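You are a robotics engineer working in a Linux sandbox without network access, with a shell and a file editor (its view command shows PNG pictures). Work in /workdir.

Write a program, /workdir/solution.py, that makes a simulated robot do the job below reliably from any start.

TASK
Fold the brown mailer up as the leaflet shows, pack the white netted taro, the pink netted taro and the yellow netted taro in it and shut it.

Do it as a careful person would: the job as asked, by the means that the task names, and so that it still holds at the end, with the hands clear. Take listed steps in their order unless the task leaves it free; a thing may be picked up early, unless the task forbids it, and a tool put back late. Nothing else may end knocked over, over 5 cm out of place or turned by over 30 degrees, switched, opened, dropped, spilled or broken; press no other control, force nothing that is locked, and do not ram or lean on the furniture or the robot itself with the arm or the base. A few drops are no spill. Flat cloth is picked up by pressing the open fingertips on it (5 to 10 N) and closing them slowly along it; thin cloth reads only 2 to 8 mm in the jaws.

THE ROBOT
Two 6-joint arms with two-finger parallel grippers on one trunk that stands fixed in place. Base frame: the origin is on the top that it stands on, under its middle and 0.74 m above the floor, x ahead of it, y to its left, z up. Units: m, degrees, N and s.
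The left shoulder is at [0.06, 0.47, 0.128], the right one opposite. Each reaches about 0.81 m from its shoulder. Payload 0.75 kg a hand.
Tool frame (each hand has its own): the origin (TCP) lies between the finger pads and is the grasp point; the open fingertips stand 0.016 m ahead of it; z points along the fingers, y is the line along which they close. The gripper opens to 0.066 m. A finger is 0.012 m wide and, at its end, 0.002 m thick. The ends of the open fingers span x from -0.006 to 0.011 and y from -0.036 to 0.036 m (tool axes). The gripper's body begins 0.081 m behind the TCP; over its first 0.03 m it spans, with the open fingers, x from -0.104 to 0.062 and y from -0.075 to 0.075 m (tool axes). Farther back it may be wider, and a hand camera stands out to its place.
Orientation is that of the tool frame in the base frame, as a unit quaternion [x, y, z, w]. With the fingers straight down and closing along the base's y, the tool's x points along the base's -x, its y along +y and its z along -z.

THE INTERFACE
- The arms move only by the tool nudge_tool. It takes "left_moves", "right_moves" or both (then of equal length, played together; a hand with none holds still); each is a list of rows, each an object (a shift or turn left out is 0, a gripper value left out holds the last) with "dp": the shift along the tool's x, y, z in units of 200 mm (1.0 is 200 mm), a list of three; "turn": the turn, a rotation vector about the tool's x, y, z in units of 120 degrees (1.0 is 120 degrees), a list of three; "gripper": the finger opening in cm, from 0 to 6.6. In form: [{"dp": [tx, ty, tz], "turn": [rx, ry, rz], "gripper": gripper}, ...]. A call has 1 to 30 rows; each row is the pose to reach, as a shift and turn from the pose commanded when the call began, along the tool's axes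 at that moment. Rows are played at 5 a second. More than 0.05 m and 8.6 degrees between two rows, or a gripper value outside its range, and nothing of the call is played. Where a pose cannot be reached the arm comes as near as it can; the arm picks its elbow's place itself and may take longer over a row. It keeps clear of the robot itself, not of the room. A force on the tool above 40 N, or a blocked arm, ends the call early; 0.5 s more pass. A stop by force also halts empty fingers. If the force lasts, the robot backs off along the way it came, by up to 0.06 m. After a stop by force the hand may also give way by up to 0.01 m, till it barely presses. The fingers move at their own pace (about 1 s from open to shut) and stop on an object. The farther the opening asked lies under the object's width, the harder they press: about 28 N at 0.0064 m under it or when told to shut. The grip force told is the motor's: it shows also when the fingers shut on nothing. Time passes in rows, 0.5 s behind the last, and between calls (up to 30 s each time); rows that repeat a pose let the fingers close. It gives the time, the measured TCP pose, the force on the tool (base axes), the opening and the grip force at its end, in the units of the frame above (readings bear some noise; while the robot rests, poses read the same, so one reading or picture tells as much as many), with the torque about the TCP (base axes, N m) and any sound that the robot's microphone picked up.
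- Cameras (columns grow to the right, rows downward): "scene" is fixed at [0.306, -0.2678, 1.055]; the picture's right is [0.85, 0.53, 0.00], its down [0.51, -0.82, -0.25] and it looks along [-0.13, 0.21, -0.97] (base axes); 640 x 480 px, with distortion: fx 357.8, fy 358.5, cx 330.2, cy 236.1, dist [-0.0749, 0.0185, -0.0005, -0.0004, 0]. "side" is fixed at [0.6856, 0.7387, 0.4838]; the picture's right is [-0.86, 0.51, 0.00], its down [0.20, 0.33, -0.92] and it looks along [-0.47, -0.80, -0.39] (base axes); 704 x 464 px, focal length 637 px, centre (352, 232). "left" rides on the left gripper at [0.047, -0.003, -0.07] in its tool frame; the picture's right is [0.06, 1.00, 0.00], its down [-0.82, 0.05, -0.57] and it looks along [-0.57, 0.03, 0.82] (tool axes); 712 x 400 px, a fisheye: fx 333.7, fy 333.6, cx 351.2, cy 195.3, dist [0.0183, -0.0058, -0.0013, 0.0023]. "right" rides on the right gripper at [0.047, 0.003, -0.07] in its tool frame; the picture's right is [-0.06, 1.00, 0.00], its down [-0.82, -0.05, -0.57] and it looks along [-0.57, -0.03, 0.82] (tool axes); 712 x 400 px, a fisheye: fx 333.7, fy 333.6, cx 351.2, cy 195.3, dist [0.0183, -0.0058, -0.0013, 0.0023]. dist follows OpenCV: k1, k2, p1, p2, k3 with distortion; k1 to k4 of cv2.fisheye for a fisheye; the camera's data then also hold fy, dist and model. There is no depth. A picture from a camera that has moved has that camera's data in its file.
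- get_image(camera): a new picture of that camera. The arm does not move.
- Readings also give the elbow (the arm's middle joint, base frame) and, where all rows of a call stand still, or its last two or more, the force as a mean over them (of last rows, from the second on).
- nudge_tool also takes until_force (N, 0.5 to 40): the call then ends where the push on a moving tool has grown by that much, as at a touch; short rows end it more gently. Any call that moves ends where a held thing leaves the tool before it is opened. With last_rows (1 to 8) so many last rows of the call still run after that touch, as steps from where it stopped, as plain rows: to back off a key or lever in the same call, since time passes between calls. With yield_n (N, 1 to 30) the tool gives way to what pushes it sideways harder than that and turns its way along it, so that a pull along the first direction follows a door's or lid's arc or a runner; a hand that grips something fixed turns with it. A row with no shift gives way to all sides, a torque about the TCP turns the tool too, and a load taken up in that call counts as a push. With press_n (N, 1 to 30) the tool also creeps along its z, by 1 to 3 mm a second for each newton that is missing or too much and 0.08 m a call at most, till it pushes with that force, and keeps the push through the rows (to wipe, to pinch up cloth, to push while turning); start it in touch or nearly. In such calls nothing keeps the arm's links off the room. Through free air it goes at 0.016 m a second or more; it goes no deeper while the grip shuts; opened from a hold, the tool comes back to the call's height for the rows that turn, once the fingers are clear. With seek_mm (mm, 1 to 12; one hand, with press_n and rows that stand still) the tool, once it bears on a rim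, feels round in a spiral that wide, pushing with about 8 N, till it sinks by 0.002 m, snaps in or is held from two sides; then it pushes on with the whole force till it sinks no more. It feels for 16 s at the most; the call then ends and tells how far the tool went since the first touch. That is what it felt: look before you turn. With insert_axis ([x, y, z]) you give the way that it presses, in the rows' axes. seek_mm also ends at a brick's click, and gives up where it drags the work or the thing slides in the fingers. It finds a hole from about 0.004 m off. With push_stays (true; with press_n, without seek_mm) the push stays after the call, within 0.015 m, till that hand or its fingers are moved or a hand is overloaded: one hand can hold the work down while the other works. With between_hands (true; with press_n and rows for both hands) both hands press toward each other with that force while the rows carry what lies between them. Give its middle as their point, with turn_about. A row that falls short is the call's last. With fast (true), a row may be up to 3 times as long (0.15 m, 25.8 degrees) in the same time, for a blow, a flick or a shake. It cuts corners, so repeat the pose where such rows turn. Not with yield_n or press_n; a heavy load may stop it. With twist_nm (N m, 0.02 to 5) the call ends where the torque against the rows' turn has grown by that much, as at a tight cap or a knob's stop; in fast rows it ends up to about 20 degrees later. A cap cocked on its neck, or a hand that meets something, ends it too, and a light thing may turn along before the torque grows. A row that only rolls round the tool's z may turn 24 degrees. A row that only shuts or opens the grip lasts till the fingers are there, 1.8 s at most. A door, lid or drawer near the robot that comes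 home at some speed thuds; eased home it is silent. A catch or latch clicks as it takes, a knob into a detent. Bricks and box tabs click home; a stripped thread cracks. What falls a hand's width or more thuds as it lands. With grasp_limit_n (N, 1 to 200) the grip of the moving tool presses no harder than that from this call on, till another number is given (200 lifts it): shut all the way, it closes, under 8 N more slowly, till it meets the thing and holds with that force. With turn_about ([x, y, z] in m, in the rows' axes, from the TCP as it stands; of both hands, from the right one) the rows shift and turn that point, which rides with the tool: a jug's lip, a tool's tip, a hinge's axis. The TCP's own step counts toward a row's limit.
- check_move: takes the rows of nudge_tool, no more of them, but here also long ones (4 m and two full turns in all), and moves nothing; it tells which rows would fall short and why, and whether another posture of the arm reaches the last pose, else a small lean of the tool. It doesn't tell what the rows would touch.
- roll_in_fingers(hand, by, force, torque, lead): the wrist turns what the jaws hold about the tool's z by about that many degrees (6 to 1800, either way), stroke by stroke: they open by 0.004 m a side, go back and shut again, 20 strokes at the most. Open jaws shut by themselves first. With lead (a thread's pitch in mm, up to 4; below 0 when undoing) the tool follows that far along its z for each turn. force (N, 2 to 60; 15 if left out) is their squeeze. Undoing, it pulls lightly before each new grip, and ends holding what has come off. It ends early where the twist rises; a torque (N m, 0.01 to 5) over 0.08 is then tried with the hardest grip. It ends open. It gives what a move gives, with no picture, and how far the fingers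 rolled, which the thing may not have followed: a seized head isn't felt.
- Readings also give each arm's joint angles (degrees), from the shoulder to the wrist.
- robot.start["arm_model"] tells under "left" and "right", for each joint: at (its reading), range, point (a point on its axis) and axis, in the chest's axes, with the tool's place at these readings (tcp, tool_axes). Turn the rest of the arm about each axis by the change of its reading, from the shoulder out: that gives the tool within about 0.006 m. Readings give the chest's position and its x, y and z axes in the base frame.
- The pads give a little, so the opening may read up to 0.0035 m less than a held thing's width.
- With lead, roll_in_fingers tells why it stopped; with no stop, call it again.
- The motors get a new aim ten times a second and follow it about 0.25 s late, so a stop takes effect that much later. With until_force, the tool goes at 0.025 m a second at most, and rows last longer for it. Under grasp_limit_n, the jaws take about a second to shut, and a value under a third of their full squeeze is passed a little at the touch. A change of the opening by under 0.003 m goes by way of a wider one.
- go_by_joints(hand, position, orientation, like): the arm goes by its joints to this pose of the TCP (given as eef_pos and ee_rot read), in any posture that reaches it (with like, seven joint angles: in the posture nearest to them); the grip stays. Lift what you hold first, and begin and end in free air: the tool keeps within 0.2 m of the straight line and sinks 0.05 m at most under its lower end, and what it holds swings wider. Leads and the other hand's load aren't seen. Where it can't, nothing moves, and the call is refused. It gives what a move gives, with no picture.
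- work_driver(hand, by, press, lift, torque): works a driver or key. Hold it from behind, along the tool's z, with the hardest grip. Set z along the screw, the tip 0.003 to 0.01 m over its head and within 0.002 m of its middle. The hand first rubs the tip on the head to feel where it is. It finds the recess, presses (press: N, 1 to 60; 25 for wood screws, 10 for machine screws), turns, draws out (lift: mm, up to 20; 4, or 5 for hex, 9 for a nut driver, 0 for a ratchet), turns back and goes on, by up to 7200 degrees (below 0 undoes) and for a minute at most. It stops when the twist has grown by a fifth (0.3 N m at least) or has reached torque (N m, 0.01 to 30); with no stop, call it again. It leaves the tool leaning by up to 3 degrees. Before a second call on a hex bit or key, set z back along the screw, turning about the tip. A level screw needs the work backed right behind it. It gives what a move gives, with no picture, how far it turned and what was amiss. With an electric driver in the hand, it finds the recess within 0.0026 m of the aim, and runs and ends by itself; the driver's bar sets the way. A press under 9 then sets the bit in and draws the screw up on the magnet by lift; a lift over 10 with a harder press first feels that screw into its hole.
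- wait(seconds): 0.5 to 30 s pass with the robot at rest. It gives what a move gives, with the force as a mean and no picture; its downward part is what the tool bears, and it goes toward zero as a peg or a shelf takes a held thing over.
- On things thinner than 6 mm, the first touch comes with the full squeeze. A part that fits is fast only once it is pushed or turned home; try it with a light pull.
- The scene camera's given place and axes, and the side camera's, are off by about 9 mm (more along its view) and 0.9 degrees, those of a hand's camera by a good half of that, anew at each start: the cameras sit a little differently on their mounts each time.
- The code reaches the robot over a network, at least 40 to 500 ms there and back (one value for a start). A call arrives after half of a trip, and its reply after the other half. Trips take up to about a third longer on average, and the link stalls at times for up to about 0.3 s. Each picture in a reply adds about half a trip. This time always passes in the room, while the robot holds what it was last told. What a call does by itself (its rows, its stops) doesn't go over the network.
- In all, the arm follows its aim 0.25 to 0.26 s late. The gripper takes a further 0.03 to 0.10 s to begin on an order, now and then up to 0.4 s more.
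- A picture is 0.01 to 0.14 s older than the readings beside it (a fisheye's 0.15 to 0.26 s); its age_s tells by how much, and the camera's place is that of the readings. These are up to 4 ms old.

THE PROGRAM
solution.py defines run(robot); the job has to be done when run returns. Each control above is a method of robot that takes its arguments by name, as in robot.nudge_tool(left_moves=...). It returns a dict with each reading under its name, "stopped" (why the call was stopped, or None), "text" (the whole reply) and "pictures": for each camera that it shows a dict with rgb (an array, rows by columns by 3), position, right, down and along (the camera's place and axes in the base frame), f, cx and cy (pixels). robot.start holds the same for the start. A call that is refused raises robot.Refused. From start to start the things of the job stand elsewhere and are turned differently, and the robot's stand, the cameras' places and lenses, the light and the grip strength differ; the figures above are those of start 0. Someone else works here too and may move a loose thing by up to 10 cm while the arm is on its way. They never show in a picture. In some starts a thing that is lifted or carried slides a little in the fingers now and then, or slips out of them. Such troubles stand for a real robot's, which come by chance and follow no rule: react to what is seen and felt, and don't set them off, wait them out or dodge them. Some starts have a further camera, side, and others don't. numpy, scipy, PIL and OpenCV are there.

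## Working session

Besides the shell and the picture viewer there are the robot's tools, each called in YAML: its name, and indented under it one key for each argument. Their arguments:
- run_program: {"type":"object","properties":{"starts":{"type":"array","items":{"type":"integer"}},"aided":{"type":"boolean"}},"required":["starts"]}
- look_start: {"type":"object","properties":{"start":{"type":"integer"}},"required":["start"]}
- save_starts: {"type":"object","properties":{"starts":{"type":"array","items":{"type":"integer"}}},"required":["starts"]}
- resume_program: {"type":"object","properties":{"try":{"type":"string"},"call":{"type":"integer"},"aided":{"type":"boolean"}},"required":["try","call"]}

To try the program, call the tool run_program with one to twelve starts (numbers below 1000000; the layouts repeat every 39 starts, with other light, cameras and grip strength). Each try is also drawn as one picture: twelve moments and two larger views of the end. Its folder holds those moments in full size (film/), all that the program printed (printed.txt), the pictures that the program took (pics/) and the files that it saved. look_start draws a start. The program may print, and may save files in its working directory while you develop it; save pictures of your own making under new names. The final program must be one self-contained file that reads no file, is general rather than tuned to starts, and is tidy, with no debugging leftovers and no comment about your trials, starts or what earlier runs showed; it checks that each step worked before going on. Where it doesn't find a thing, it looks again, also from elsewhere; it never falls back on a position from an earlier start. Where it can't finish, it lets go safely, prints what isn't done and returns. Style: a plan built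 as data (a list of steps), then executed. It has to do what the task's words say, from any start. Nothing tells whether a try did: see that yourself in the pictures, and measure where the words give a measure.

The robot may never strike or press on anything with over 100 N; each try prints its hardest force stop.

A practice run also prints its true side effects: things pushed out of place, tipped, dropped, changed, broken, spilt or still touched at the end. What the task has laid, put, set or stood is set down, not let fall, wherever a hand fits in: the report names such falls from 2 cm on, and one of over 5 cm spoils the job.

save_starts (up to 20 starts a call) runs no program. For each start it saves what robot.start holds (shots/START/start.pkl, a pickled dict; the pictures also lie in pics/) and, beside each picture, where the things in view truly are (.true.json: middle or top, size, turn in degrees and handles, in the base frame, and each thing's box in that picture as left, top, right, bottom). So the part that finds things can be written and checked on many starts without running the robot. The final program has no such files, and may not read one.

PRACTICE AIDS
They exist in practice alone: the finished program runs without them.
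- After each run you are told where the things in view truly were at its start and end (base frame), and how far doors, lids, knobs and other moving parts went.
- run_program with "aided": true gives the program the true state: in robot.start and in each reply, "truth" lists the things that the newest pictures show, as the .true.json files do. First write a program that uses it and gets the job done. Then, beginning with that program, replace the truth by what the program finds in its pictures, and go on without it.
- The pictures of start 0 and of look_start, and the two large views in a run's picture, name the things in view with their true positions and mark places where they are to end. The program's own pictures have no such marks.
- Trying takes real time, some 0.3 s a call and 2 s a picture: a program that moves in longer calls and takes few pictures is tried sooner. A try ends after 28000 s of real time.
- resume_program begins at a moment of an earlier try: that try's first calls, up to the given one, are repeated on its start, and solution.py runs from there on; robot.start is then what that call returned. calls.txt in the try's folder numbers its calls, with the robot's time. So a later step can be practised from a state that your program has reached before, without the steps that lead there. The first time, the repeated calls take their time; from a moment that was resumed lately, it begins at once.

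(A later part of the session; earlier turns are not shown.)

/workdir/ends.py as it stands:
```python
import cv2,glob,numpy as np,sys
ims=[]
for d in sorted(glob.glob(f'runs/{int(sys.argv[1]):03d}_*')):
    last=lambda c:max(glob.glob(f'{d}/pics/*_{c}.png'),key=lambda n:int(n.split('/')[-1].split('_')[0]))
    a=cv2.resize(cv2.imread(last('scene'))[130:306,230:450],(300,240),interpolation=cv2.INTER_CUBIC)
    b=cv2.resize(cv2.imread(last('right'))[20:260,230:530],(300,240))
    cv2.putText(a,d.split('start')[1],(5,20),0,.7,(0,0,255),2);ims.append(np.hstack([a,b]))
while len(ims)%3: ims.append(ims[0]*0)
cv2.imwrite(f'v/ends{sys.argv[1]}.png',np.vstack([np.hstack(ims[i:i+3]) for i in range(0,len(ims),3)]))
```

View /workdir/v/ends62.png

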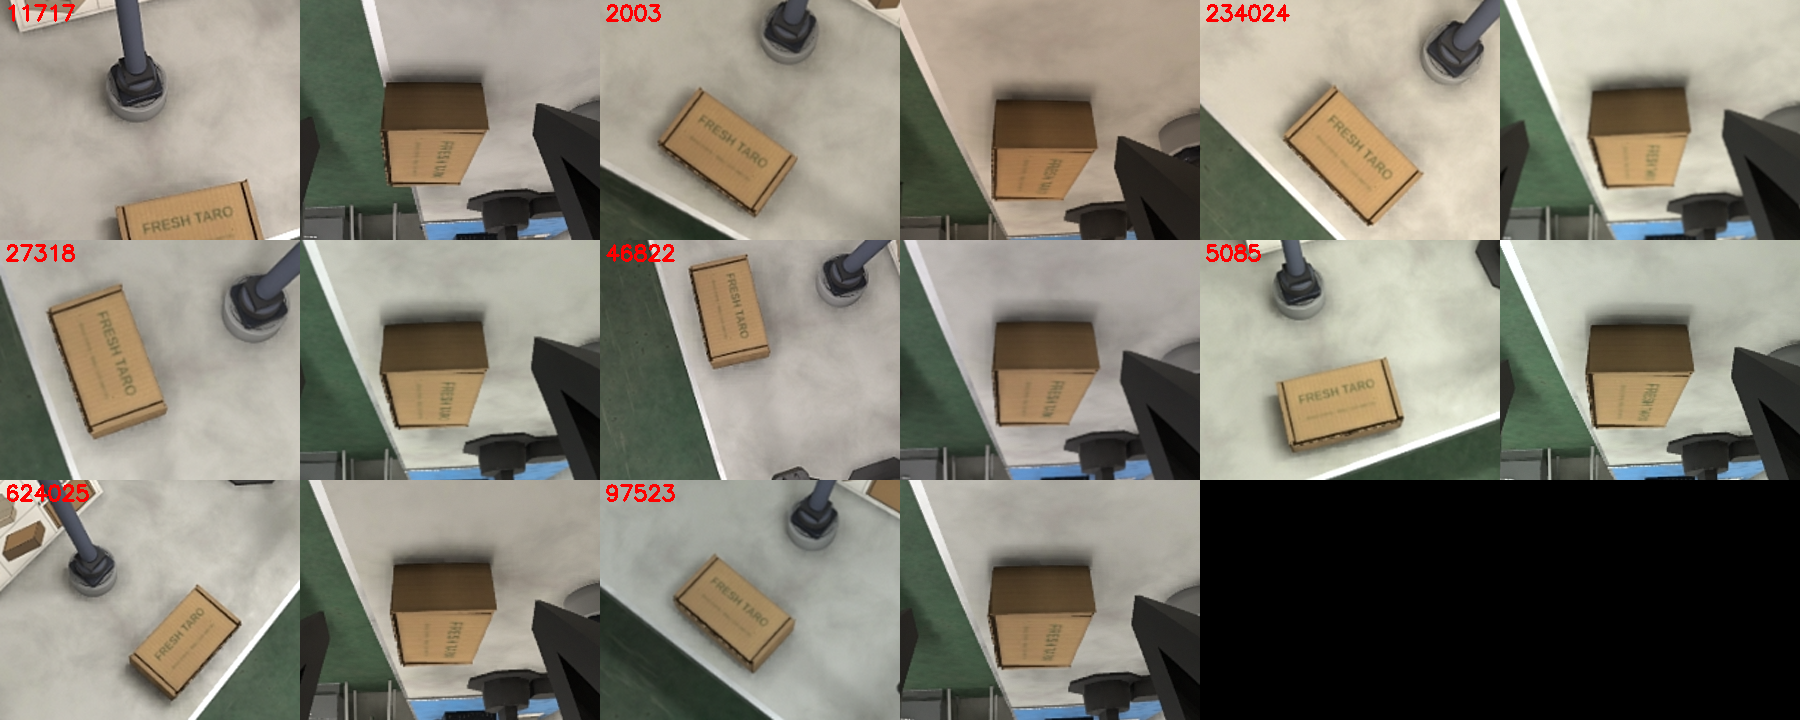

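run_program:
  starts: [2366,7827,19528,35129,78031,195034,351036,702021]
  aided: false

```text
start 2366: the program ran to its end; ended at 1532 s after 896 calls; force stops 0; side effects: none; picture: runs/063_start2366/film.png
truly, at the start (base frame, m): brown mailer middle [0.153, -0.038, 0.002], turned 73.0 degrees; white netted taro middle [0.173, -0.304, 0.017], turned 136.0 degrees; brown mailer inside top [0.149, -0.036, 0.003], turned 73.0 degrees; pink netted taro middle [0.028, -0.289, 0.017], turned 145.0 degrees; yellow netted taro middle [0.079, 0.233, 0.018], turned -170.0 degrees; brown mailer left front ear middle [0.201, -0.177, 0.002], turned to -0.0 degrees (shut 90.0, open 0.0); brown mailer left inner wall middle [0.095, -0.228, 0.002], turned to 0.0 degrees (shut 90.0, open 0.0); brown mailer left wall top middle [0.105, -0.195, 0.002], turned to 0.0 degrees (shut 90.0, open 0.0); brown mailer left outer wall middle [0.115, -0.162, 0.002], turned to -0.0 degrees (shut 90.0, open 0.0); brown mailer front wall middle [0.237, -0.063, 0.002], turned to 0.0 degrees (shut 90.0, open 0.0); brown mailer left back ear middle [0.035, -0.127, 0.002], turned to 0.0 degrees (shut 90.0, open 0.0); brown mailer right inner wall middle [0.21, 0.153, 0.002], turned to 0.0 degrees (shut 90.0, open 0.0)
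truly, at the end (base frame, m): brown mailer middle [0.249, -0.005, 0.002], turned 85.0 degrees; white netted taro middle [0.254, -0.062, 0.02], turned 167.0 degrees; brown mailer inside top [0.245, -0.004, 0.003], turned 85.0 degrees; pink netted taro middle [0.234, 0.0, 0.02], turned 164.0 degrees; yellow netted taro middle [0.267, 0.042, 0.021], turned 171.0 degrees; brown mailer left wall top middle [0.241, -0.1, 0.064], turned to 93.5 degrees (shut 90.0, open 0.0); brown mailer right wall top middle [0.257, 0.09, 0.064], turned to 93.0 degrees (shut 90.0, open 0.0); brown mailer left outer wall middle [0.241, -0.103, 0.033], turned to 89.6 degrees (shut 90.0, open 0.0); brown mailer left front ear middle [0.275, -0.102, 0.034], turned to 89.5 degrees (shut 90.0, open 0.0); brown mailer left inner wall middle [0.241, -0.096, 0.033], turned to 85.9 degrees (shut 90.0, open 0.0); brown mailer left lid wing middle [0.241, -0.092, 0.039], turned to 89.0 degrees (shut 90.0, open 0.0); brown mailer right outer wall middle [0.257, 0.093, 0.033], turned to 89.6 degrees (shut 90.0, open 0.0); brown mailer left back ear middle [0.21, -0.097, 0.031], turned to 89.5 degrees (shut 90.0, open 0.0); brown mailer right back ear middle [0.226, 0.093, 0.031], turned to 89.5 degrees (shut 90.0, open 0.0); brown mailer right inner wall middle [0.256, 0.086, 0.033], turned to 86.4 degrees (shut 90.0, open 0.0); brown mailer right lid wing middle [0.255, 0.082, 0.039], turned to 89.0 degrees (shut 90.0, open 0.0)
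truly, parts that move: brown mailer left front ear turns from 90 (shut) to 0 (open) degrees: -0 at the start, -21.1 to 133.1 on the way, 89.5 at the end; brown mailer left inner wall turns from 90 (shut) to 0 (open) degrees: 0 at the start, 0 to 107 on the way, 85.9 at the end; brown mailer left wall top turns from 90 (shut) to 0 (open) degrees: 0 at the start, 0 to 98.2 on the way, 93.5 at the end; brown mailer left outer wall turns from 90 (shut) to 0 (open) degrees: -0 at the start, -0 to 90.4 on the way, 89.6 at the end; brown mailer front wall turns from 90 (shut) to 0 (open) degrees: 0 at the start, 0 to 145.6 on the way, 85.5 at the end; brown mailer left back ear turns from 90 (shut) to 0 (open) degrees: 0 at the start, -30.1 to 139.7 on the way, 89.5 at the end; brown mailer right inner wall turns from 90 (shut) to 0 (open) degrees: 0 at the start, 0 to 109.5 on the way, 86.4 at the end; brown mailer right wall top turns from 90 (shut) to 0 (open) degrees: 0 at the start, 0 to 98.9 on the way, 93 at the end
The mailer is folded, packed and shut.

start 7827: the program ran to its end; ended at 1677 s after 980 calls; force stops 0; side effects: none; picture: runs/063_start7827/film.png
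truly, at the start (base frame, m): brown mailer middle [0.293, 0.04, 0.002], turned 90.0 degrees; white netted taro middle [0.275, -0.207, 0.017], turned 177.0 degrees; brown mailer inside top [0.289, 0.04, 0.003], turned 90.0 degrees; pink netted taro middle [0.176, -0.246, 0.017], turned -178.0 degrees; yellow netted taro middle [0.252, 0.293, 0.018], turned 161.0 degrees; brown mailer left wall top middle [0.294, -0.125, 0.002], turned to 0.0 degrees (shut 90.0, open 0.0); brown mailer left outer wall middle [0.294, -0.09, 0.002], turned to -0.0 degrees (shut 90.0, open 0.0); brown mailer left inner wall middle [0.294, -0.159, 0.002], turned to 0.0 degrees (shut 90.0, open 0.0); brown mailer left front ear middle [0.38, -0.08, 0.002], turned to -0.0 degrees (shut 90.0, open 0.0); brown mailer left back ear middle [0.207, -0.081, 0.002], turned to 0.0 degrees (shut 90.0, open 0.0); brown mailer right outer wall middle [0.292, 0.17, 0.002], turned to -0.0 degrees (shut 90.0, open 0.0); brown mailer right front ear middle [0.379, 0.16, 0.002], turned to -0.0 degrees (shut 90.0, open 0.0); brown mailer front wall middle [0.381, 0.04, 0.002], turned to 0.0 degrees (shut 90.0, open 0.0); brown mailer right wall top middle [0.292, 0.205, 0.002], turned to 0.0 degrees (shut 90.0, open 0.0); brown mailer right inner wall middle [0.292, 0.239, 0.002], turned to 0.0 degrees (shut 90.0, open 0.0); brown mailer right back ear middle [0.206, 0.159, 0.002], turned to 0.0 degrees (shut 90.0, open 0.0)
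truly, at the end (base frame, m): brown mailer middle [0.246, 0.0, 0.002], turned 87.0 degrees; white netted taro middle [0.244, -0.053, 0.02], turned 177.0 degrees; brown mailer inside top [0.242, 0.0, 0.003], turned 87.0 degrees; pink netted taro middle [0.23, 0.004, 0.02], turned 175.0 degrees; yellow netted taro middle [0.259, 0.061, 0.021], turned -176.0 degrees; brown mailer right wall top middle [0.251, 0.095, 0.064], turned to 93.5 degrees (shut 90.0, open 0.0); brown mailer left wall top middle [0.242, -0.095, 0.064], turned to 93.4 degrees (shut 90.0, open 0.0); brown mailer right outer wall middle [0.251, 0.098, 0.033], turned to 89.6 degrees (shut 90.0, open 0.0); brown mailer left outer wall middle [0.242, -0.099, 0.033], turned to 89.6 degrees (shut 90.0, open 0.0); brown mailer left front ear middle [0.276, -0.097, 0.034], turned to 89.5 degrees (shut 90.0, open 0.0); brown mailer right back ear middle [0.22, 0.096, 0.031], turned to 89.5 degrees (shut 90.0, open 0.0); brown mailer right front ear middle [0.285, 0.093, 0.034], turned to 89.5 degrees (shut 90.0, open 0.0); brown mailer right inner wall middle [0.25, 0.091, 0.033], turned to 85.8 degrees (shut 90.0, open 0.0); brown mailer right lid wing middle [0.249, 0.087, 0.039], turned to 89.0 degrees (shut 90.0, open 0.0); brown mailer left inner wall middle [0.242, -0.091, 0.033], turned to 85.9 degrees (shut 90.0, open 0.0); brown mailer left lid wing middle [0.241, -0.087, 0.039], turned to 89.0 degrees (shut 90.0, open 0.0)
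truly, parts that move: brown mailer left wall top turns from 90 (shut) to 0 (open) degrees: 0 at the start, 0 to 97.5 on the way, 93.4 at the end; brown mailer left outer wall turns from 90 (shut) to 0 (open) degrees: -0 at the start, -0 to 90.4 on the way, 89.6 at the end; brown mailer left inner wall turns from 90 (shut) to 0 (open) degrees: 0 at the start, 0 to 96.3 on the way, 85.9 at the end; brown mailer left front ear turns from 90 (shut) to 0 (open) degrees: -0 at the start, -21.5 to 139.9 on the way, 89.5 at the end; brown mailer left back ear turns from 90 (shut) to 0 (open) degrees: 0 at the start, -30.1 to 142 on the way, 89.5 at the end; brown mailer right outer wall turns from 90 (shut) to 0 (open) degrees: -0 at the start, -0.1 to 90.4 on the way, 89.6 at the end; brown mailer right front ear turns from 90 (shut) to 0 (open) degrees: -0 at the start, -21.5 to 136.3 on the way, 89.5 at the end; brown mailer front wall turns from 90 (shut) to 0 (open) degrees: 0 at the start, -0.6 to 145.8 on the way, 85 at the end
Trouble in "roll over the left side wall": the finger did not get under the side flap
The mailer is folded, packed and shut.

start 19528: the program ran to its end; ended at 1516 s after 979 calls; force stops 0; side effects: none; picture: runs/063_start19528/film.png
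truly, at the start (base frame, m): brown mailer middle [0.278, 0.036, 0.002], turned 100.0 degrees; white netted taro middle [0.285, -0.236, 0.017], turned 175.0 degrees; brown mailer inside top [0.274, 0.035, 0.003], turned 100.0 degrees; pink netted taro middle [0.156, -0.186, 0.017], turned 158.0 degrees; yellow netted taro middle [0.213, 0.42, 0.018], turned 171.0 degrees; brown mailer right front ear middle [0.343, 0.168, 0.002], turned to -0.0 degrees (shut 90.0, open 0.0); brown mailer front wall middle [0.364, 0.05, 0.002], turned to 0.0 degrees (shut 90.0, open 0.0); brown mailer right outer wall middle [0.256, 0.164, 0.002], turned to -0.0 degrees (shut 90.0, open 0.0); brown mailer right wall top middle [0.25, 0.198, 0.002], turned to 0.0 degrees (shut 90.0, open 0.0); brown mailer left outer wall middle [0.299, -0.092, 0.002], turned to -0.0 degrees (shut 90.0, open 0.0); brown mailer right inner wall middle [0.245, 0.232, 0.002], turned to 0.0 degrees (shut 90.0, open 0.0); brown mailer left wall top middle [0.305, -0.127, 0.002], turned to 0.0 degrees (shut 90.0, open 0.0); brown mailer left back ear middle [0.212, -0.097, 0.002], turned to 0.0 degrees (shut 90.0, open 0.0); brown mailer left inner wall middle [0.311, -0.161, 0.002], turned to 0.0 degrees (shut 90.0, open 0.0); brown mailer left front ear middle [0.383, -0.068, 0.002], turned to -0.0 degrees (shut 90.0, open 0.0); brown mailer back wall middle [0.191, 0.021, 0.002], turned to -0.0 degrees (shut 90.0, open 0.0)
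truly, at the end (base frame, m): brown mailer middle [0.24, 0.001, 0.002], turned 85.0 degrees; white netted taro middle [0.246, -0.058, 0.02], turned 169.0 degrees; brown mailer inside top [0.236, 0.001, 0.003], turned 85.0 degrees; pink netted taro middle [0.222, 0.003, 0.02], turned 170.0 degrees; yellow netted taro middle [0.254, 0.051, 0.021], turned 179.0 degrees; brown mailer right wall top middle [0.248, 0.096, 0.064], turned to 92.6 degrees (shut 90.0, open 0.0); brown mailer left wall top middle [0.232, -0.094, 0.064], turned to 92.5 degrees (shut 90.0, open 0.0); brown mailer right outer wall middle [0.248, 0.099, 0.033], turned to 89.6 degrees (shut 90.0, open 0.0); brown mailer left front ear middle [0.266, -0.097, 0.034], turned to 89.5 degrees (shut 90.0, open 0.0); brown mailer left outer wall middle [0.231, -0.097, 0.033], turned to 89.6 degrees (shut 90.0, open 0.0); brown mailer right back ear middle [0.217, 0.098, 0.031], turned to 89.5 degrees (shut 90.0, open 0.0); brown mailer right inner wall middle [0.248, 0.092, 0.033], turned to 86.7 degrees (shut 90.0, open 0.0); brown mailer right front ear middle [0.282, 0.093, 0.034], turned to 89.5 degrees (shut 90.0, open 0.0); brown mailer right lid wing middle [0.246, 0.087, 0.039], turned to 91.5 degrees (shut 90.0, open 0.0); brown mailer left inner wall middle [0.232, -0.09, 0.033], turned to 86.8 degrees (shut 90.0, open 0.0); brown mailer left lid wing middle [0.231, -0.086, 0.039], turned to 89.0 degrees (shut 90.0, open 0.0)
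truly, parts that move: brown mailer right front ear turns from 90 (shut) to 0 (open) degrees: -0 at the start, -21 to 143.3 on the way, 89.5 at the end; brown mailer front wall turns from 90 (shut) to 0 (open) degrees: 0 at the start, 0 to 145.6 on the way, 85.1 at the end; brown mailer right outer wall turns from 90 (shut) to 0 (open) degrees: -0 at the start, -0 to 90.4 on the way, 89.6 at the end; brown mailer right wall top turns from 90 (shut) to 0 (open) degrees: 0 at the start, 0 to 98.7 on the way, 92.6 at the end; brown mailer left outer wall turns from 90 (shut) to 0 (open) degrees: -0 at the start, -0.1 to 90.4 on the way, 89.6 at the end; brown mailer right inner wall turns from 90 (shut) to 0 (open) degrees: 0 at the start, 0 to 107.9 on the way, 86.7 at the end; brown mailer left wall top turns from 90 (shut) to 0 (open) degrees: 0 at the start, 0 to 97.9 on the way, 92.5 at the end; brown mailer left back ear turns from 90 (shut) to 0 (open) degrees: 0 at the start, -27.8 to 137.9 on the way, 89.5 at the end
The mailer is folded, packed and shut.

start 35129: the program ran to its end; ended at 1475 s after 968 calls; force stops 0; side effects: none; picture: runs/063_start35129/film.png
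truly, at the start (base frame, m): brown mailer middle [0.208, 0.131, 0.002], turned 62.0 degrees; white netted taro middle [0.141, -0.241, 0.017], turned 179.0 degrees; brown mailer inside top [0.205, 0.133, 0.003], turned 62.0 degrees; pink netted taro middle [0.029, -0.135, 0.017], turned 165.0 degrees; yellow netted taro middle [0.309, 0.372, 0.018], turned -165.0 degrees; brown mailer left front ear middle [0.228, -0.015, 0.002], turned to -0.0 degrees (shut 90.0, open 0.0); brown mailer front wall middle [0.286, 0.09, 0.002], turned to 0.0 degrees (shut 90.0, open 0.0); brown mailer left outer wall middle [0.147, 0.017, 0.002], turned to -0.0 degrees (shut 90.0, open 0.0); brown mailer right front ear middle [0.341, 0.196, 0.002], turned to -0.0 degrees (shut 90.0, open 0.0); brown mailer left wall top middle [0.13, -0.014, 0.002], turned to 0.0 degrees (shut 90.0, open 0.0); brown mailer left inner wall middle [0.114, -0.044, 0.002], turned to 0.0 degrees (shut 90.0, open 0.0); brown mailer right inner wall middle [0.303, 0.307, 0.002], turned to 0.0 degrees (shut 90.0, open 0.0); brown mailer right wall top middle [0.286, 0.277, 0.002], turned to 0.0 degrees (shut 90.0, open 0.0); brown mailer right outer wall middle [0.27, 0.246, 0.002], turned to -0.0 degrees (shut 90.0, open 0.0); brown mailer left back ear middle [0.075, 0.067, 0.002], turned to 0.0 degrees (shut 90.0, open 0.0); brown mailer back wall middle [0.131, 0.173, 0.002], turned to -0.0 degrees (shut 90.0, open 0.0)
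truly, at the end (base frame, m): brown mailer middle [0.239, 0.0, 0.002], turned 88.0 degrees; white netted taro middle [0.245, -0.055, 0.02], turned 177.0 degrees; brown mailer inside top [0.235, 0.0, 0.003], turned 88.0 degrees; pink netted taro middle [0.226, 0.002, 0.02], turned 171.0 degrees; yellow netted taro middle [0.246, 0.062, 0.021], turned 177.0 degrees; brown mailer left wall top middle [0.235, -0.096, 0.064], turned to 91.2 degrees (shut 90.0, open 0.0); brown mailer right wall top middle [0.243, 0.095, 0.064], turned to 92.8 degrees (shut 90.0, open 0.0); brown mailer left outer wall middle [0.235, -0.099, 0.033], turned to 89.6 degrees (shut 90.0, open 0.0); brown mailer right outer wall middle [0.243, 0.098, 0.033], turned to 89.6 degrees (shut 90.0, open 0.0); brown mailer left front ear middle [0.269, -0.097, 0.033], turned to 89.5 degrees (shut 90.0, open 0.0); brown mailer right front ear middle [0.277, 0.093, 0.033], turned to 89.5 degrees (shut 90.0, open 0.0); brown mailer left inner wall middle [0.235, -0.092, 0.033], turned to 88.1 degrees (shut 90.0, open 0.0); brown mailer right back ear middle [0.212, 0.096, 0.031], turned to 89.5 degrees (shut 90.0, open 0.0); brown mailer left lid wing middle [0.235, -0.087, 0.039], turned to 90.9 degrees (shut 90.0, open 0.0); brown mailer right inner wall middle [0.243, 0.091, 0.033], turned to 86.5 degrees (shut 90.0, open 0.0); brown mailer right lid wing middle [0.242, 0.086, 0.039], turned to 91.3 degrees (shut 90.0, open 0.0)
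truly, parts that move: brown mailer left front ear turns from 90 (shut) to 0 (open) degrees: -0 at the start, -22 to 139.3 on the way, 89.5 at the end; brown mailer front wall turns from 90 (shut) to 0 (open) degrees: 0 at the start, 0 to 145.9 on the way, 85.7 at the end; brown mailer left outer wall turns from 90 (shut) to 0 (open) degrees: -0 at the start, -0 to 90.4 on the way, 89.6 at the end; brown mailer right front ear turns from 90 (shut) to 0 (open) degrees: -0 at the start, -22 to 139.4 on the way, 89.5 at the end; brown mailer left wall top turns from 90 (shut) to 0 (open) degrees: 0 at the start, 0 to 98 on the way, 91.2 at the end; brown mailer left inner wall turns from 90 (shut) to 0 (open) degrees: 0 at the start, 0 to 109.5 on the way, 88.1 at the end; brown mailer right inner wall turns from 90 (shut) to 0 (open) degrees: 0 at the start, -0.1 to 109.8 on the way, 86.5 at the end; brown mailer right wall top turns from 90 (shut) to 0 (open) degrees: 0 at the start, 0 to 98.9 on the way, 92.8 at the end
The mailer is folded, packed and shut.

start 78031: the program ran to its end; ended at 1614 s after 927 calls; force stops 0; side effects: none; picture: runs/063_start78031/film.png
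truly, at the start (base frame, m): brown mailer middle [0.207, -0.023, 0.002], turned 62.0 degrees; white netted taro middle [0.232, -0.289, 0.017], turned 135.0 degrees; brown mailer inside top [0.203, -0.021, 0.003], turned 62.0 degrees; pink netted taro middle [0.114, -0.343, 0.017], turned -155.0 degrees; yellow netted taro middle [0.198, 0.263, 0.018], turned -145.0 degrees; brown mailer front wall middle [0.284, -0.064, 0.002], turned to 0.0 degrees (shut 90.0, open 0.0); brown mailer right front ear middle [0.34, 0.042, 0.002], turned to -0.0 degrees (shut 90.0, open 0.0); brown mailer right outer wall middle [0.268, 0.092, 0.002], turned to -0.0 degrees (shut 90.0, open 0.0); brown mailer right wall top middle [0.285, 0.123, 0.002], turned to 0.0 degrees (shut 90.0, open 0.0); brown mailer back wall middle [0.129, 0.019, 0.002], turned to -0.0 degrees (shut 90.0, open 0.0); brown mailer right inner wall middle [0.301, 0.153, 0.002], turned to 0.0 degrees (shut 90.0, open 0.0); brown mailer right back ear middle [0.187, 0.124, 0.002], turned to 0.0 degrees (shut 90.0, open 0.0); brown mailer left front ear middle [0.227, -0.169, 0.002], turned to -0.0 degrees (shut 90.0, open 0.0); brown mailer left outer wall middle [0.146, -0.137, 0.002], turned to -0.0 degrees (shut 90.0, open 0.0); brown mailer left wall top middle [0.129, -0.168, 0.002], turned to 0.0 degrees (shut 90.0, open 0.0); brown mailer left back ear middle [0.074, -0.088, 0.002], turned to 0.0 degrees (shut 90.0, open 0.0)
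truly, at the end (base frame, m): brown mailer middle [0.253, 0.0, 0.002], turned 88.0 degrees; white netted taro middle [0.257, -0.063, 0.02], turned -179.0 degrees; brown mailer inside top [0.249, 0.0, 0.003], turned 88.0 degrees; pink netted taro middle [0.235, 0.004, 0.02], turned 160.0 degrees; yellow netted taro middle [0.262, 0.054, 0.021], turned -177.0 degrees; brown mailer right wall top middle [0.256, 0.095, 0.064], turned to 92.5 degrees (shut 90.0, open 0.0); brown mailer left wall top middle [0.249, -0.095, 0.064], turned to 92.2 degrees (shut 90.0, open 0.0); brown mailer right outer wall middle [0.257, 0.098, 0.033], turned to 89.6 degrees (shut 90.0, open 0.0); brown mailer left outer wall middle [0.249, -0.099, 0.033], turned to 89.6 degrees (shut 90.0, open 0.0); brown mailer left front ear middle [0.283, -0.097, 0.034], turned to 89.5 degrees (shut 90.0, open 0.0); brown mailer right back ear middle [0.226, 0.096, 0.031], turned to 89.5 degrees (shut 90.0, open 0.0); brown mailer right front ear middle [0.291, 0.094, 0.034], turned to 89.5 degrees (shut 90.0, open 0.0); brown mailer right inner wall middle [0.256, 0.091, 0.033], turned to 86.8 degrees (shut 90.0, open 0.0); brown mailer right lid wing middle [0.255, 0.087, 0.039], turned to 89.3 degrees (shut 90.0, open 0.0); brown mailer left inner wall middle [0.249, -0.091, 0.033], turned to 87.1 degrees (shut 90.0, open 0.0); brown mailer left lid wing middle [0.248, -0.087, 0.039], turned to 89.7 degrees (shut 90.0, open 0.0)
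truly, parts that move: brown mailer front wall turns from 90 (shut) to 0 (open) degrees: 0 at the start, 0 to 144.9 on the way, 84.7 at the end; brown mailer right front ear turns from 90 (shut) to 0 (open) degrees: -0 at the start, -19.2 to 140.8 on the way, 89.5 at the end; brown mailer right outer wall turns from 90 (shut) to 0 (open) degrees: -0 at the start, -0 to 90.4 on the way, 89.6 at the end; brown mailer right wall top turns from 90 (shut) to 0 (open) degrees: 0 at the start, 0 to 99.1 on the way, 92.5 at the end; brown mailer back wall turns from 90 (shut) to 0 (open) degrees: -0 at the start, -0.5 to 145.4 on the way, 91.2 at the end; brown mailer right inner wall turns from 90 (shut) to 0 (open) degrees: 0 at the start, 0 to 110.3 on the way, 86.8 at the end; brown mailer right back ear turns from 90 (shut) to 0 (open) degrees: 0 at the start, -29.8 to 143.8 on the way, 89.5 at the end; brown mailer left front ear turns from 90 (shut) to 0 (open) degrees: -0 at the start, -19.2 to 136.7 on the way, 89.5 at the end
The mailer is folded, packed and shut.

start 195034: the program ran to its end; ended at 1369 s after 925 calls; force stops 0; side effects: none; picture: runs/063_start195034/film.png
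truly, at the start (base frame, m): brown mailer middle [0.223, 0.039, 0.002], turned 76.0 degrees; white netted taro middle [0.156, -0.322, 0.017], turned 163.0 degrees; brown mailer inside top [0.219, 0.04, 0.003], turned 76.0 degrees; pink netted taro middle [0.163, -0.226, 0.017], turned 164.0 degrees; yellow netted taro middle [0.097, 0.325, 0.018], turned -146.0 degrees; brown mailer right front ear middle [0.336, 0.134, 0.002], turned to -0.0 degrees (shut 90.0, open 0.0); brown mailer front wall middle [0.308, 0.017, 0.002], turned to 0.0 degrees (shut 90.0, open 0.0); brown mailer right outer wall middle [0.255, 0.165, 0.002], turned to -0.0 degrees (shut 90.0, open 0.0); brown mailer right wall top middle [0.264, 0.199, 0.002], turned to 0.0 degrees (shut 90.0, open 0.0); brown mailer right inner wall middle [0.272, 0.232, 0.002], turned to 0.0 degrees (shut 90.0, open 0.0); brown mailer right back ear middle [0.168, 0.177, 0.002], turned to 0.0 degrees (shut 90.0, open 0.0); brown mailer left front ear middle [0.277, -0.099, 0.002], turned to -0.0 degrees (shut 90.0, open 0.0); brown mailer back wall middle [0.137, 0.061, 0.002], turned to -0.0 degrees (shut 90.0, open 0.0); brown mailer left inner wall middle [0.173, -0.154, 0.002], turned to 0.0 degrees (shut 90.0, open 0.0); brown mailer left wall top middle [0.182, -0.121, 0.002], turned to 0.0 degrees (shut 90.0, open 0.0); brown mailer left outer wall middle [0.191, -0.087, 0.002], turned to -0.0 degrees (shut 90.0, open 0.0)
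truly, at the end (base frame, m): brown mailer middle [0.234, 0.003, 0.002], turned 89.0 degrees; white netted taro middle [0.239, -0.053, 0.02], turned 171.0 degrees; brown mailer inside top [0.23, 0.003, 0.003], turned 89.0 degrees; pink netted taro middle [0.219, 0.005, 0.02], turned 166.0 degrees; yellow netted taro middle [0.25, 0.045, 0.021], turned -175.0 degrees; brown mailer right wall top middle [0.236, 0.098, 0.064], turned to 94.1 degrees (shut 90.0, open 0.0); brown mailer left wall top middle [0.232, -0.092, 0.064], turned to 92.4 degrees (shut 90.0, open 0.0); brown mailer right outer wall middle [0.236, 0.102, 0.033], turned to 89.6 degrees (shut 90.0, open 0.0); brown mailer right front ear middle [0.269, 0.097, 0.033], turned to 89.5 degrees (shut 90.0, open 0.0); brown mailer right inner wall middle [0.235, 0.094, 0.033], turned to 85.2 degrees (shut 90.0, open 0.0); brown mailer right lid wing middle [0.235, 0.09, 0.039], turned to 90.0 degrees (shut 90.0, open 0.0); brown mailer right back ear middle [0.205, 0.099, 0.031], turned to 89.5 degrees (shut 90.0, open 0.0); brown mailer left outer wall middle [0.232, -0.095, 0.033], turned to 89.6 degrees (shut 90.0, open 0.0); brown mailer left front ear middle [0.265, -0.093, 0.033], turned to 89.5 degrees (shut 90.0, open 0.0); brown mailer left inner wall middle [0.232, -0.088, 0.033], turned to 87.0 degrees (shut 90.0, open 0.0); brown mailer left lid wing middle [0.231, -0.084, 0.039], turned to 89.0 degrees (shut 90.0, open 0.0)
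truly, parts that move: brown mailer right front ear turns from 90 (shut) to 0 (open) degrees: -0 at the start, -17.8 to 135.5 on the way, 89.5 at the end; brown mailer front wall turns from 90 (shut) to 0 (open) degrees: 0 at the start, 0 to 144.4 on the way, 85.7 at the end; brown mailer right outer wall turns from 90 (shut) to 0 (open) degrees: -0 at the start, -0 to 90.4 on the way, 89.6 at the end; brown mailer right wall top turns from 90 (shut) to 0 (open) degrees: 0 at the start, 0 to 99 on the way, 94.1 at the end; brown mailer right inner wall turns from 90 (shut) to 0 (open) degrees: 0 at the start, 0 to 97 on the way, 85.2 at the end; brown mailer right back ear turns from 90 (shut) to 0 (open) degrees: 0 at the start, -34.1 to 142.5 on the way, 89.5 at the end; brown mailer left front ear turns from 90 (shut) to 0 (open) degrees: -0 at the start, -17.8 to 136 on the way, 89.5 at the end; brown mailer back wall turns from 90 (shut) to 0 (open) degrees: -0 at the start, -1.1 to 148.9 on the way, 91.2 at the end
The mailer is folded, packed and shut.

start 351036: the program ran to its end; ended at 1665 s after 954 calls; force stops 0; side effects: none; picture: runs/063_start351036/film.png
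truly, at the start (base frame, m): brown mailer middle [0.209, -0.002, 0.002], turned 94.0 degrees; white netted taro middle [0.152, -0.311, 0.017], turned 146.0 degrees; brown mailer inside top [0.205, -0.002, 0.003], turned 94.0 degrees; pink netted taro middle [0.044, -0.248, 0.017], turned -146.0 degrees; yellow netted taro middle [0.141, 0.273, 0.018], turned -178.0 degrees; brown mailer front wall middle [0.297, 0.004, 0.002], turned to 0.0 degrees (shut 90.0, open 0.0); brown mailer right front ear middle [0.287, 0.124, 0.002], turned to -0.0 degrees (shut 90.0, open 0.0); brown mailer left front ear middle [0.305, -0.115, 0.002], turned to -0.0 degrees (shut 90.0, open 0.0); brown mailer right outer wall middle [0.199, 0.127, 0.002], turned to -0.0 degrees (shut 90.0, open 0.0); brown mailer left outer wall middle [0.219, -0.132, 0.002], turned to -0.0 degrees (shut 90.0, open 0.0); brown mailer back wall middle [0.121, -0.009, 0.002], turned to -0.0 degrees (shut 90.0, open 0.0); brown mailer right wall top middle [0.197, 0.162, 0.002], turned to 0.0 degrees (shut 90.0, open 0.0); brown mailer left wall top middle [0.222, -0.167, 0.002], turned to 0.0 degrees (shut 90.0, open 0.0); brown mailer right back ear middle [0.114, 0.111, 0.002], turned to 0.0 degrees (shut 90.0, open 0.0); brown mailer right inner wall middle [0.194, 0.196, 0.002], turned to 0.0 degrees (shut 90.0, open 0.0); brown mailer left back ear middle [0.132, -0.128, 0.002], turned to 0.0 degrees (shut 90.0, open 0.0)
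truly, at the end (base frame, m): brown mailer middle [0.253, 0.002, 0.002], turned 87.0 degrees; white netted taro middle [0.254, -0.058, 0.02], turned 179.0 degrees; brown mailer inside top [0.25, 0.002, 0.003], turned 87.0 degrees; pink netted taro middle [0.24, 0.005, 0.02], turned 168.0 degrees; yellow netted taro middle [0.265, 0.066, 0.021], turned 177.0 degrees; brown mailer right wall top middle [0.259, 0.097, 0.064], turned to 92.7 degrees (shut 90.0, open 0.0); brown mailer left wall top middle [0.248, -0.093, 0.064], turned to 93.7 degrees (shut 90.0, open 0.0); brown mailer right outer wall middle [0.259, 0.101, 0.033], turned to 89.6 degrees (shut 90.0, open 0.0); brown mailer left outer wall middle [0.248, -0.096, 0.033], turned to 89.6 degrees (shut 90.0, open 0.0); brown mailer right back ear middle [0.228, 0.099, 0.031], turned to 89.5 degrees (shut 90.0, open 0.0); brown mailer left front ear middle [0.282, -0.095, 0.034], turned to 89.5 degrees (shut 90.0, open 0.0); brown mailer right inner wall middle [0.259, 0.093, 0.033], turned to 86.7 degrees (shut 90.0, open 0.0); brown mailer right lid wing middle [0.258, 0.089, 0.039], turned to 89.0 degrees (shut 90.0, open 0.0); brown mailer right front ear middle [0.293, 0.095, 0.034], turned to 89.5 degrees (shut 90.0, open 0.0); brown mailer left inner wall middle [0.248, -0.089, 0.033], turned to 85.6 degrees (shut 90.0, open 0.0); brown mailer left lid wing middle [0.248, -0.085, 0.039], turned to 89.0 degrees (shut 90.0, open 0.0)
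truly, parts that move: brown mailer front wall turns from 90 (shut) to 0 (open) degrees: 0 at the start, 0 to 145.8 on the way, 85 at the end; brown mailer right front ear turns from 90 (shut) to 0 (open) degrees: -0 at the start, -21.6 to 146.6 on the way, 89.5 at the end; brown mailer left front ear turns from 90 (shut) to 0 (open) degrees: -0 at the start, -21.6 to 141.1 on the way, 89.5 at the end; brown mailer right outer wall turns from 90 (shut) to 0 (open) degrees: -0 at the start, -0.2 to 90.5 on the way, 89.6 at the end; brown mailer left outer wall turns from 90 (shut) to 0 (open) degrees: -0 at the start, -0 to 90.4 on the way, 89.6 at the end; brown mailer back wall turns from 90 (shut) to 0 (open) degrees: -0 at the start, -2.1 to 149.1 on the way, 91.2 at the end; brown mailer right wall top turns from 90 (shut) to 0 (open) degrees: 0 at the start, 0 to 98.9 on the way, 92.7 at the end; brown mailer left wall top turns from 90 (shut) to 0 (open) degrees: 0 at the start, 0 to 98.9 on the way, 93.7 at the end
The mailer is folded, packed and shut.

start 702021: the program ran to its end; ended at 1444 s after 896 calls; force stops 0; side effects: none; picture: runs/063_start702021/film.png
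truly, at the start (base frame, m): brown mailer middle [0.186, 0.021, 0.002], turned 73.0 degrees; white netted taro middle [0.092, -0.335, 0.017], turned -163.0 degrees; brown mailer inside top [0.182, 0.022, 0.003], turned 73.0 degrees; pink netted taro middle [0.225, -0.211, 0.017], turned 158.0 degrees; yellow netted taro middle [0.272, 0.297, 0.018], turned 177.0 degrees; brown mailer right front ear middle [0.305, 0.109, 0.002], turned to -0.0 degrees (shut 90.0, open 0.0); brown mailer front wall middle [0.27, -0.006, 0.002], turned to 0.0 degrees (shut 90.0, open 0.0); brown mailer right outer wall middle [0.225, 0.145, 0.002], turned to -0.0 degrees (shut 90.0, open 0.0); brown mailer right wall top middle [0.235, 0.178, 0.002], turned to 0.0 degrees (shut 90.0, open 0.0); brown mailer right inner wall middle [0.245, 0.211, 0.002], turned to 0.0 degrees (shut 90.0, open 0.0); brown mailer left front ear middle [0.233, -0.12, 0.002], turned to -0.0 degrees (shut 90.0, open 0.0); brown mailer right back ear middle [0.139, 0.161, 0.002], turned to 0.0 degrees (shut 90.0, open 0.0); brown mailer back wall middle [0.102, 0.047, 0.002], turned to -0.0 degrees (shut 90.0, open 0.0); brown mailer left wall top middle [0.137, -0.137, 0.002], turned to 0.0 degrees (shut 90.0, open 0.0); brown mailer left inner wall middle [0.126, -0.17, 0.002], turned to 0.0 degrees (shut 90.0, open 0.0); brown mailer left outer wall middle [0.147, -0.104, 0.002], turned to -0.0 degrees (shut 90.0, open 0.0)
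truly, at the end (base frame, m): brown mailer middle [0.242, 0.003, 0.002], turned 87.0 degrees; white netted taro middle [0.253, -0.057, 0.02], turned 172.0 degrees; brown mailer inside top [0.238, 0.003, 0.003], turned 87.0 degrees; pink netted taro middle [0.233, 0.004, 0.02], turned 166.0 degrees; yellow netted taro middle [0.258, 0.061, 0.021], turned 176.0 degrees; brown mailer right wall top middle [0.248, 0.098, 0.064], turned to 92.9 degrees (shut 90.0, open 0.0); brown mailer left wall top middle [0.236, -0.092, 0.064], turned to 92.4 degrees (shut 90.0, open 0.0); brown mailer right outer wall middle [0.248, 0.101, 0.033], turned to 89.6 degrees (shut 90.0, open 0.0); brown mailer right back ear middle [0.217, 0.1, 0.031], turned to 89.5 degrees (shut 90.0, open 0.0); brown mailer right front ear middle [0.282, 0.096, 0.034], turned to 89.5 degrees (shut 90.0, open 0.0); brown mailer right inner wall middle [0.247, 0.094, 0.033], turned to 86.4 degrees (shut 90.0, open 0.0); brown mailer right lid wing middle [0.246, 0.089, 0.039], turned to 91.8 degrees (shut 90.0, open 0.0); brown mailer left outer wall middle [0.236, -0.095, 0.033], turned to 89.6 degrees (shut 90.0, open 0.0); brown mailer left front ear middle [0.27, -0.094, 0.034], turned to 89.5 degrees (shut 90.0, open 0.0); brown mailer left inner wall middle [0.236, -0.088, 0.033], turned to 87.0 degrees (shut 90.0, open 0.0); brown mailer left back ear middle [0.205, -0.09, 0.031], turned to 89.5 degrees (shut 90.0, open 0.0)
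truly, parts that move: brown mailer right front ear turns from 90 (shut) to 0 (open) degrees: -0 at the start, -12.7 to 137.7 on the way, 89.5 at the end; brown mailer front wall turns from 90 (shut) to 0 (open) degrees: 0 at the start, 0 to 142.5 on the way, 84.8 at the end; brown mailer right outer wall turns from 90 (shut) to 0 (open) degrees: -0 at the start, -0.3 to 90.4 on the way, 89.6 at the end; brown mailer right wall top turns from 90 (shut) to 0 (open) degrees: 0 at the start, 0 to 99.2 on the way, 92.9 at the end; brown mailer right inner wall turns from 90 (shut) to 0 (open) degrees: 0 at the start, 0 to 106.4 on the way, 86.4 at the end; brown mailer left front ear turns from 90 (shut) to 0 (open) degrees: -0 at the start, -12.7 to 134.4 on the way, 89.5 at the end; brown mailer right back ear turns from 90 (shut) to 0 (open) degrees: 0 at the start, -30.1 to 138.8 on the way, 89.5 at the end; brown mailer back wall turns from 90 (shut) to 0 (open) degrees: -0 at the start, -2.1 to 148.3 on the way, 91.2 at the end
The mailer is folded, packed and shut.
```

```bash
cd /workdir && cmp solution.py final_v3.py && echo same && python ends.py 63 && for d in runs/062_* runs/063_*; do echo "$d: $(cat $d/printed.txt | tr '\n' '|')"; done; grep -n -i -E "open\(|pickle|truth|imwrite|\.save\(|np\.load|start [0-9]|run [0-9]|debug|TODO" solution.py | head -20; sed -n 1,30p solution.py
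```

```text
same
runs/062_start11717: The mailer is folded, packed and shut.|
runs/062_start2003: The mailer is folded, packed and shut.|
runs/062_start234024: The mailer is folded, packed and shut.|
runs/062_start27318: The mailer is folded, packed and shut.|
runs/062_start46822: The mailer is folded, packed and shut.|
runs/062_start5085: The mailer is folded, packed and shut.|
runs/062_start624025: The mailer is folded, packed and shut.|
runs/062_start97523: The mailer is folded, packed and shut.|
runs/063_start195034: The mailer is folded, packed and shut.|
runs/063_start19528: The mailer is folded, packed and shut.|
runs/063_start2366: The mailer is folded, packed and shut.|
runs/063_start351036: The mailer is folded, packed and shut.|
runs/063_start35129: The mailer is folded, packed and shut.|
runs/063_start702021: The mailer is folded, packed and shut.|
runs/063_start78031: The mailer is folded, packed and shut.|
runs/063_start7827: Trouble in "roll over the left side wall": the finger did not get under the side flap|The mailer is folded, packed and shut.|
"""Folds a mailer from its flat blank, packs three taros in it and shuts it.

The blank's known outline serves to calibrate arms and cameras, and a model of its panels is laid on the pictures after
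each step to see whether that step has worked. The steps are listed in PLAN, at the end of this file.
"""
import re
from collections import namedtuple
from functools import partial

import cv2
import numpy as np
from scipy import ndimage, optimize
from scipy.spatial.transform import Rotation

# ---------------------------------------------------------------- geometry (mm, 4x4 poses)

HANDS = ('left', 'right')
SIDE = {'left': 1, 'right': -1}
OTHER = {'left': 'right', 'right': 'left'}


class Failed(Exception):
    """A step did not work."""


def sind(a):
    return np.sin(np.radians(a))


def cosd(a):
```

View /workdir/runs/063_start7827/film.png

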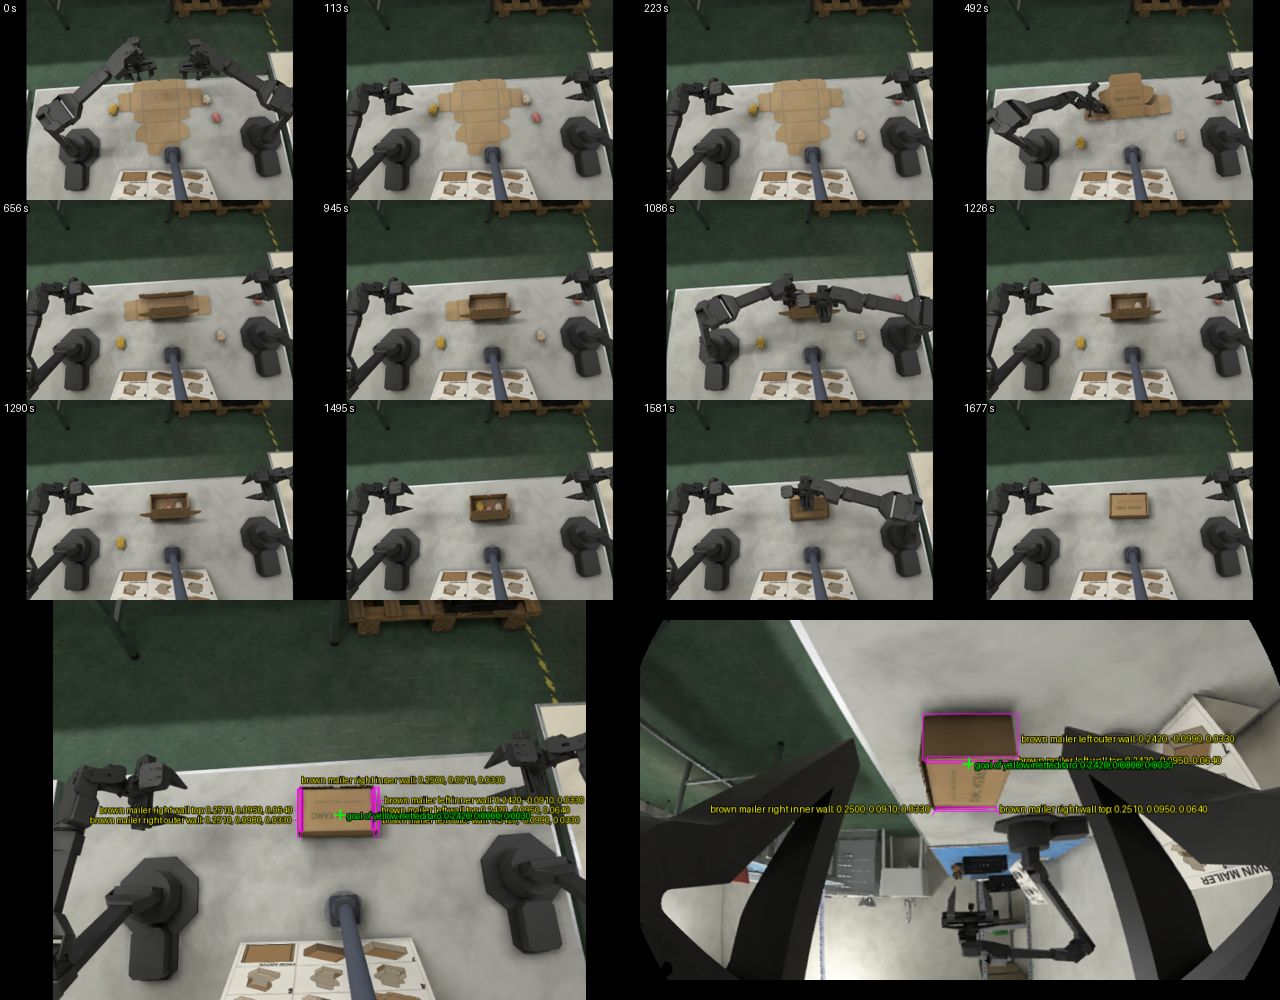

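View /workdir/v/ends63.png

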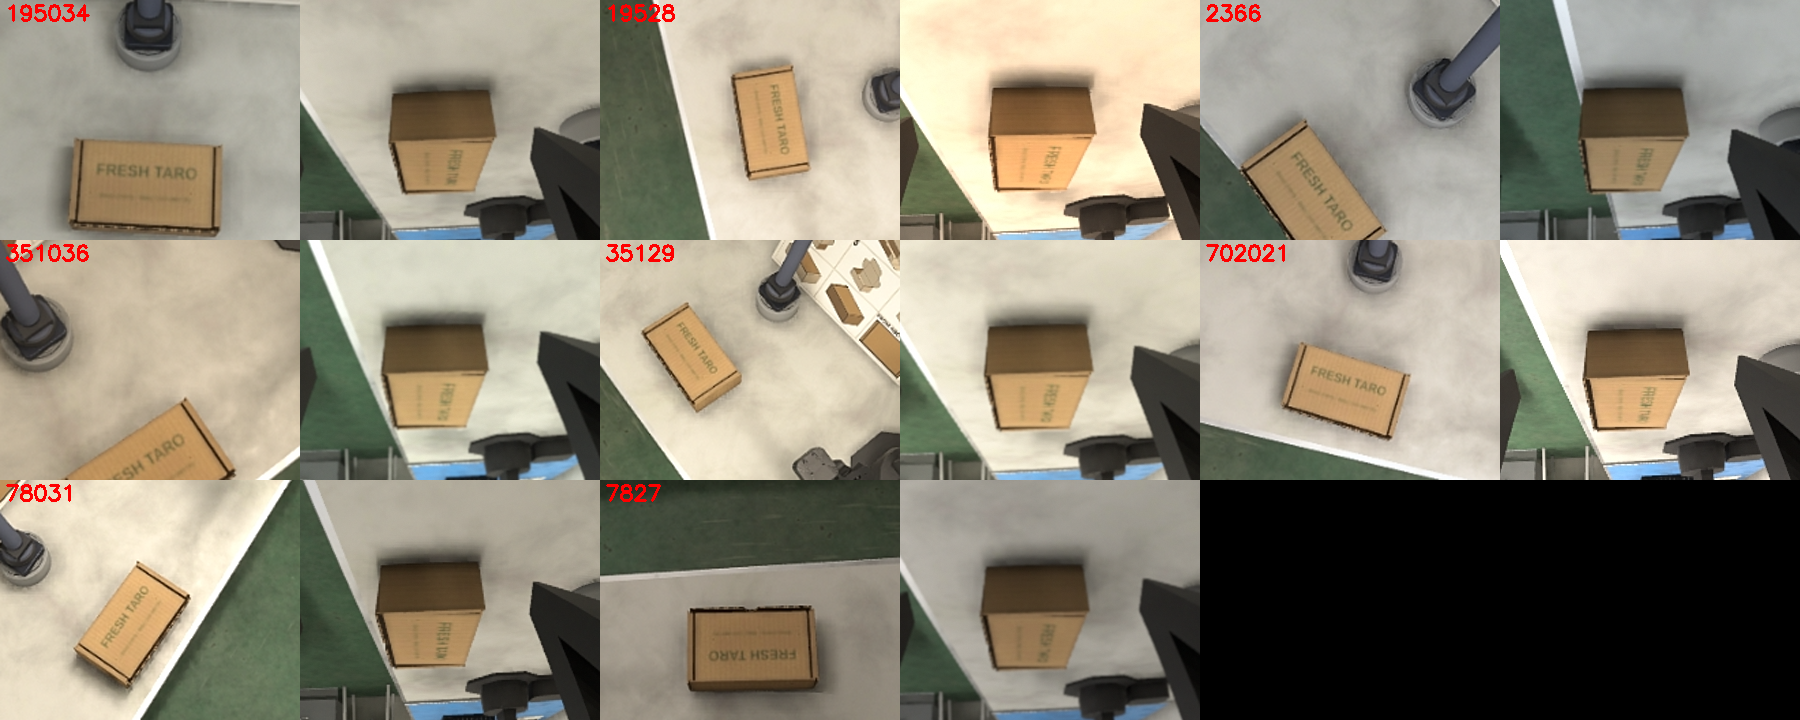

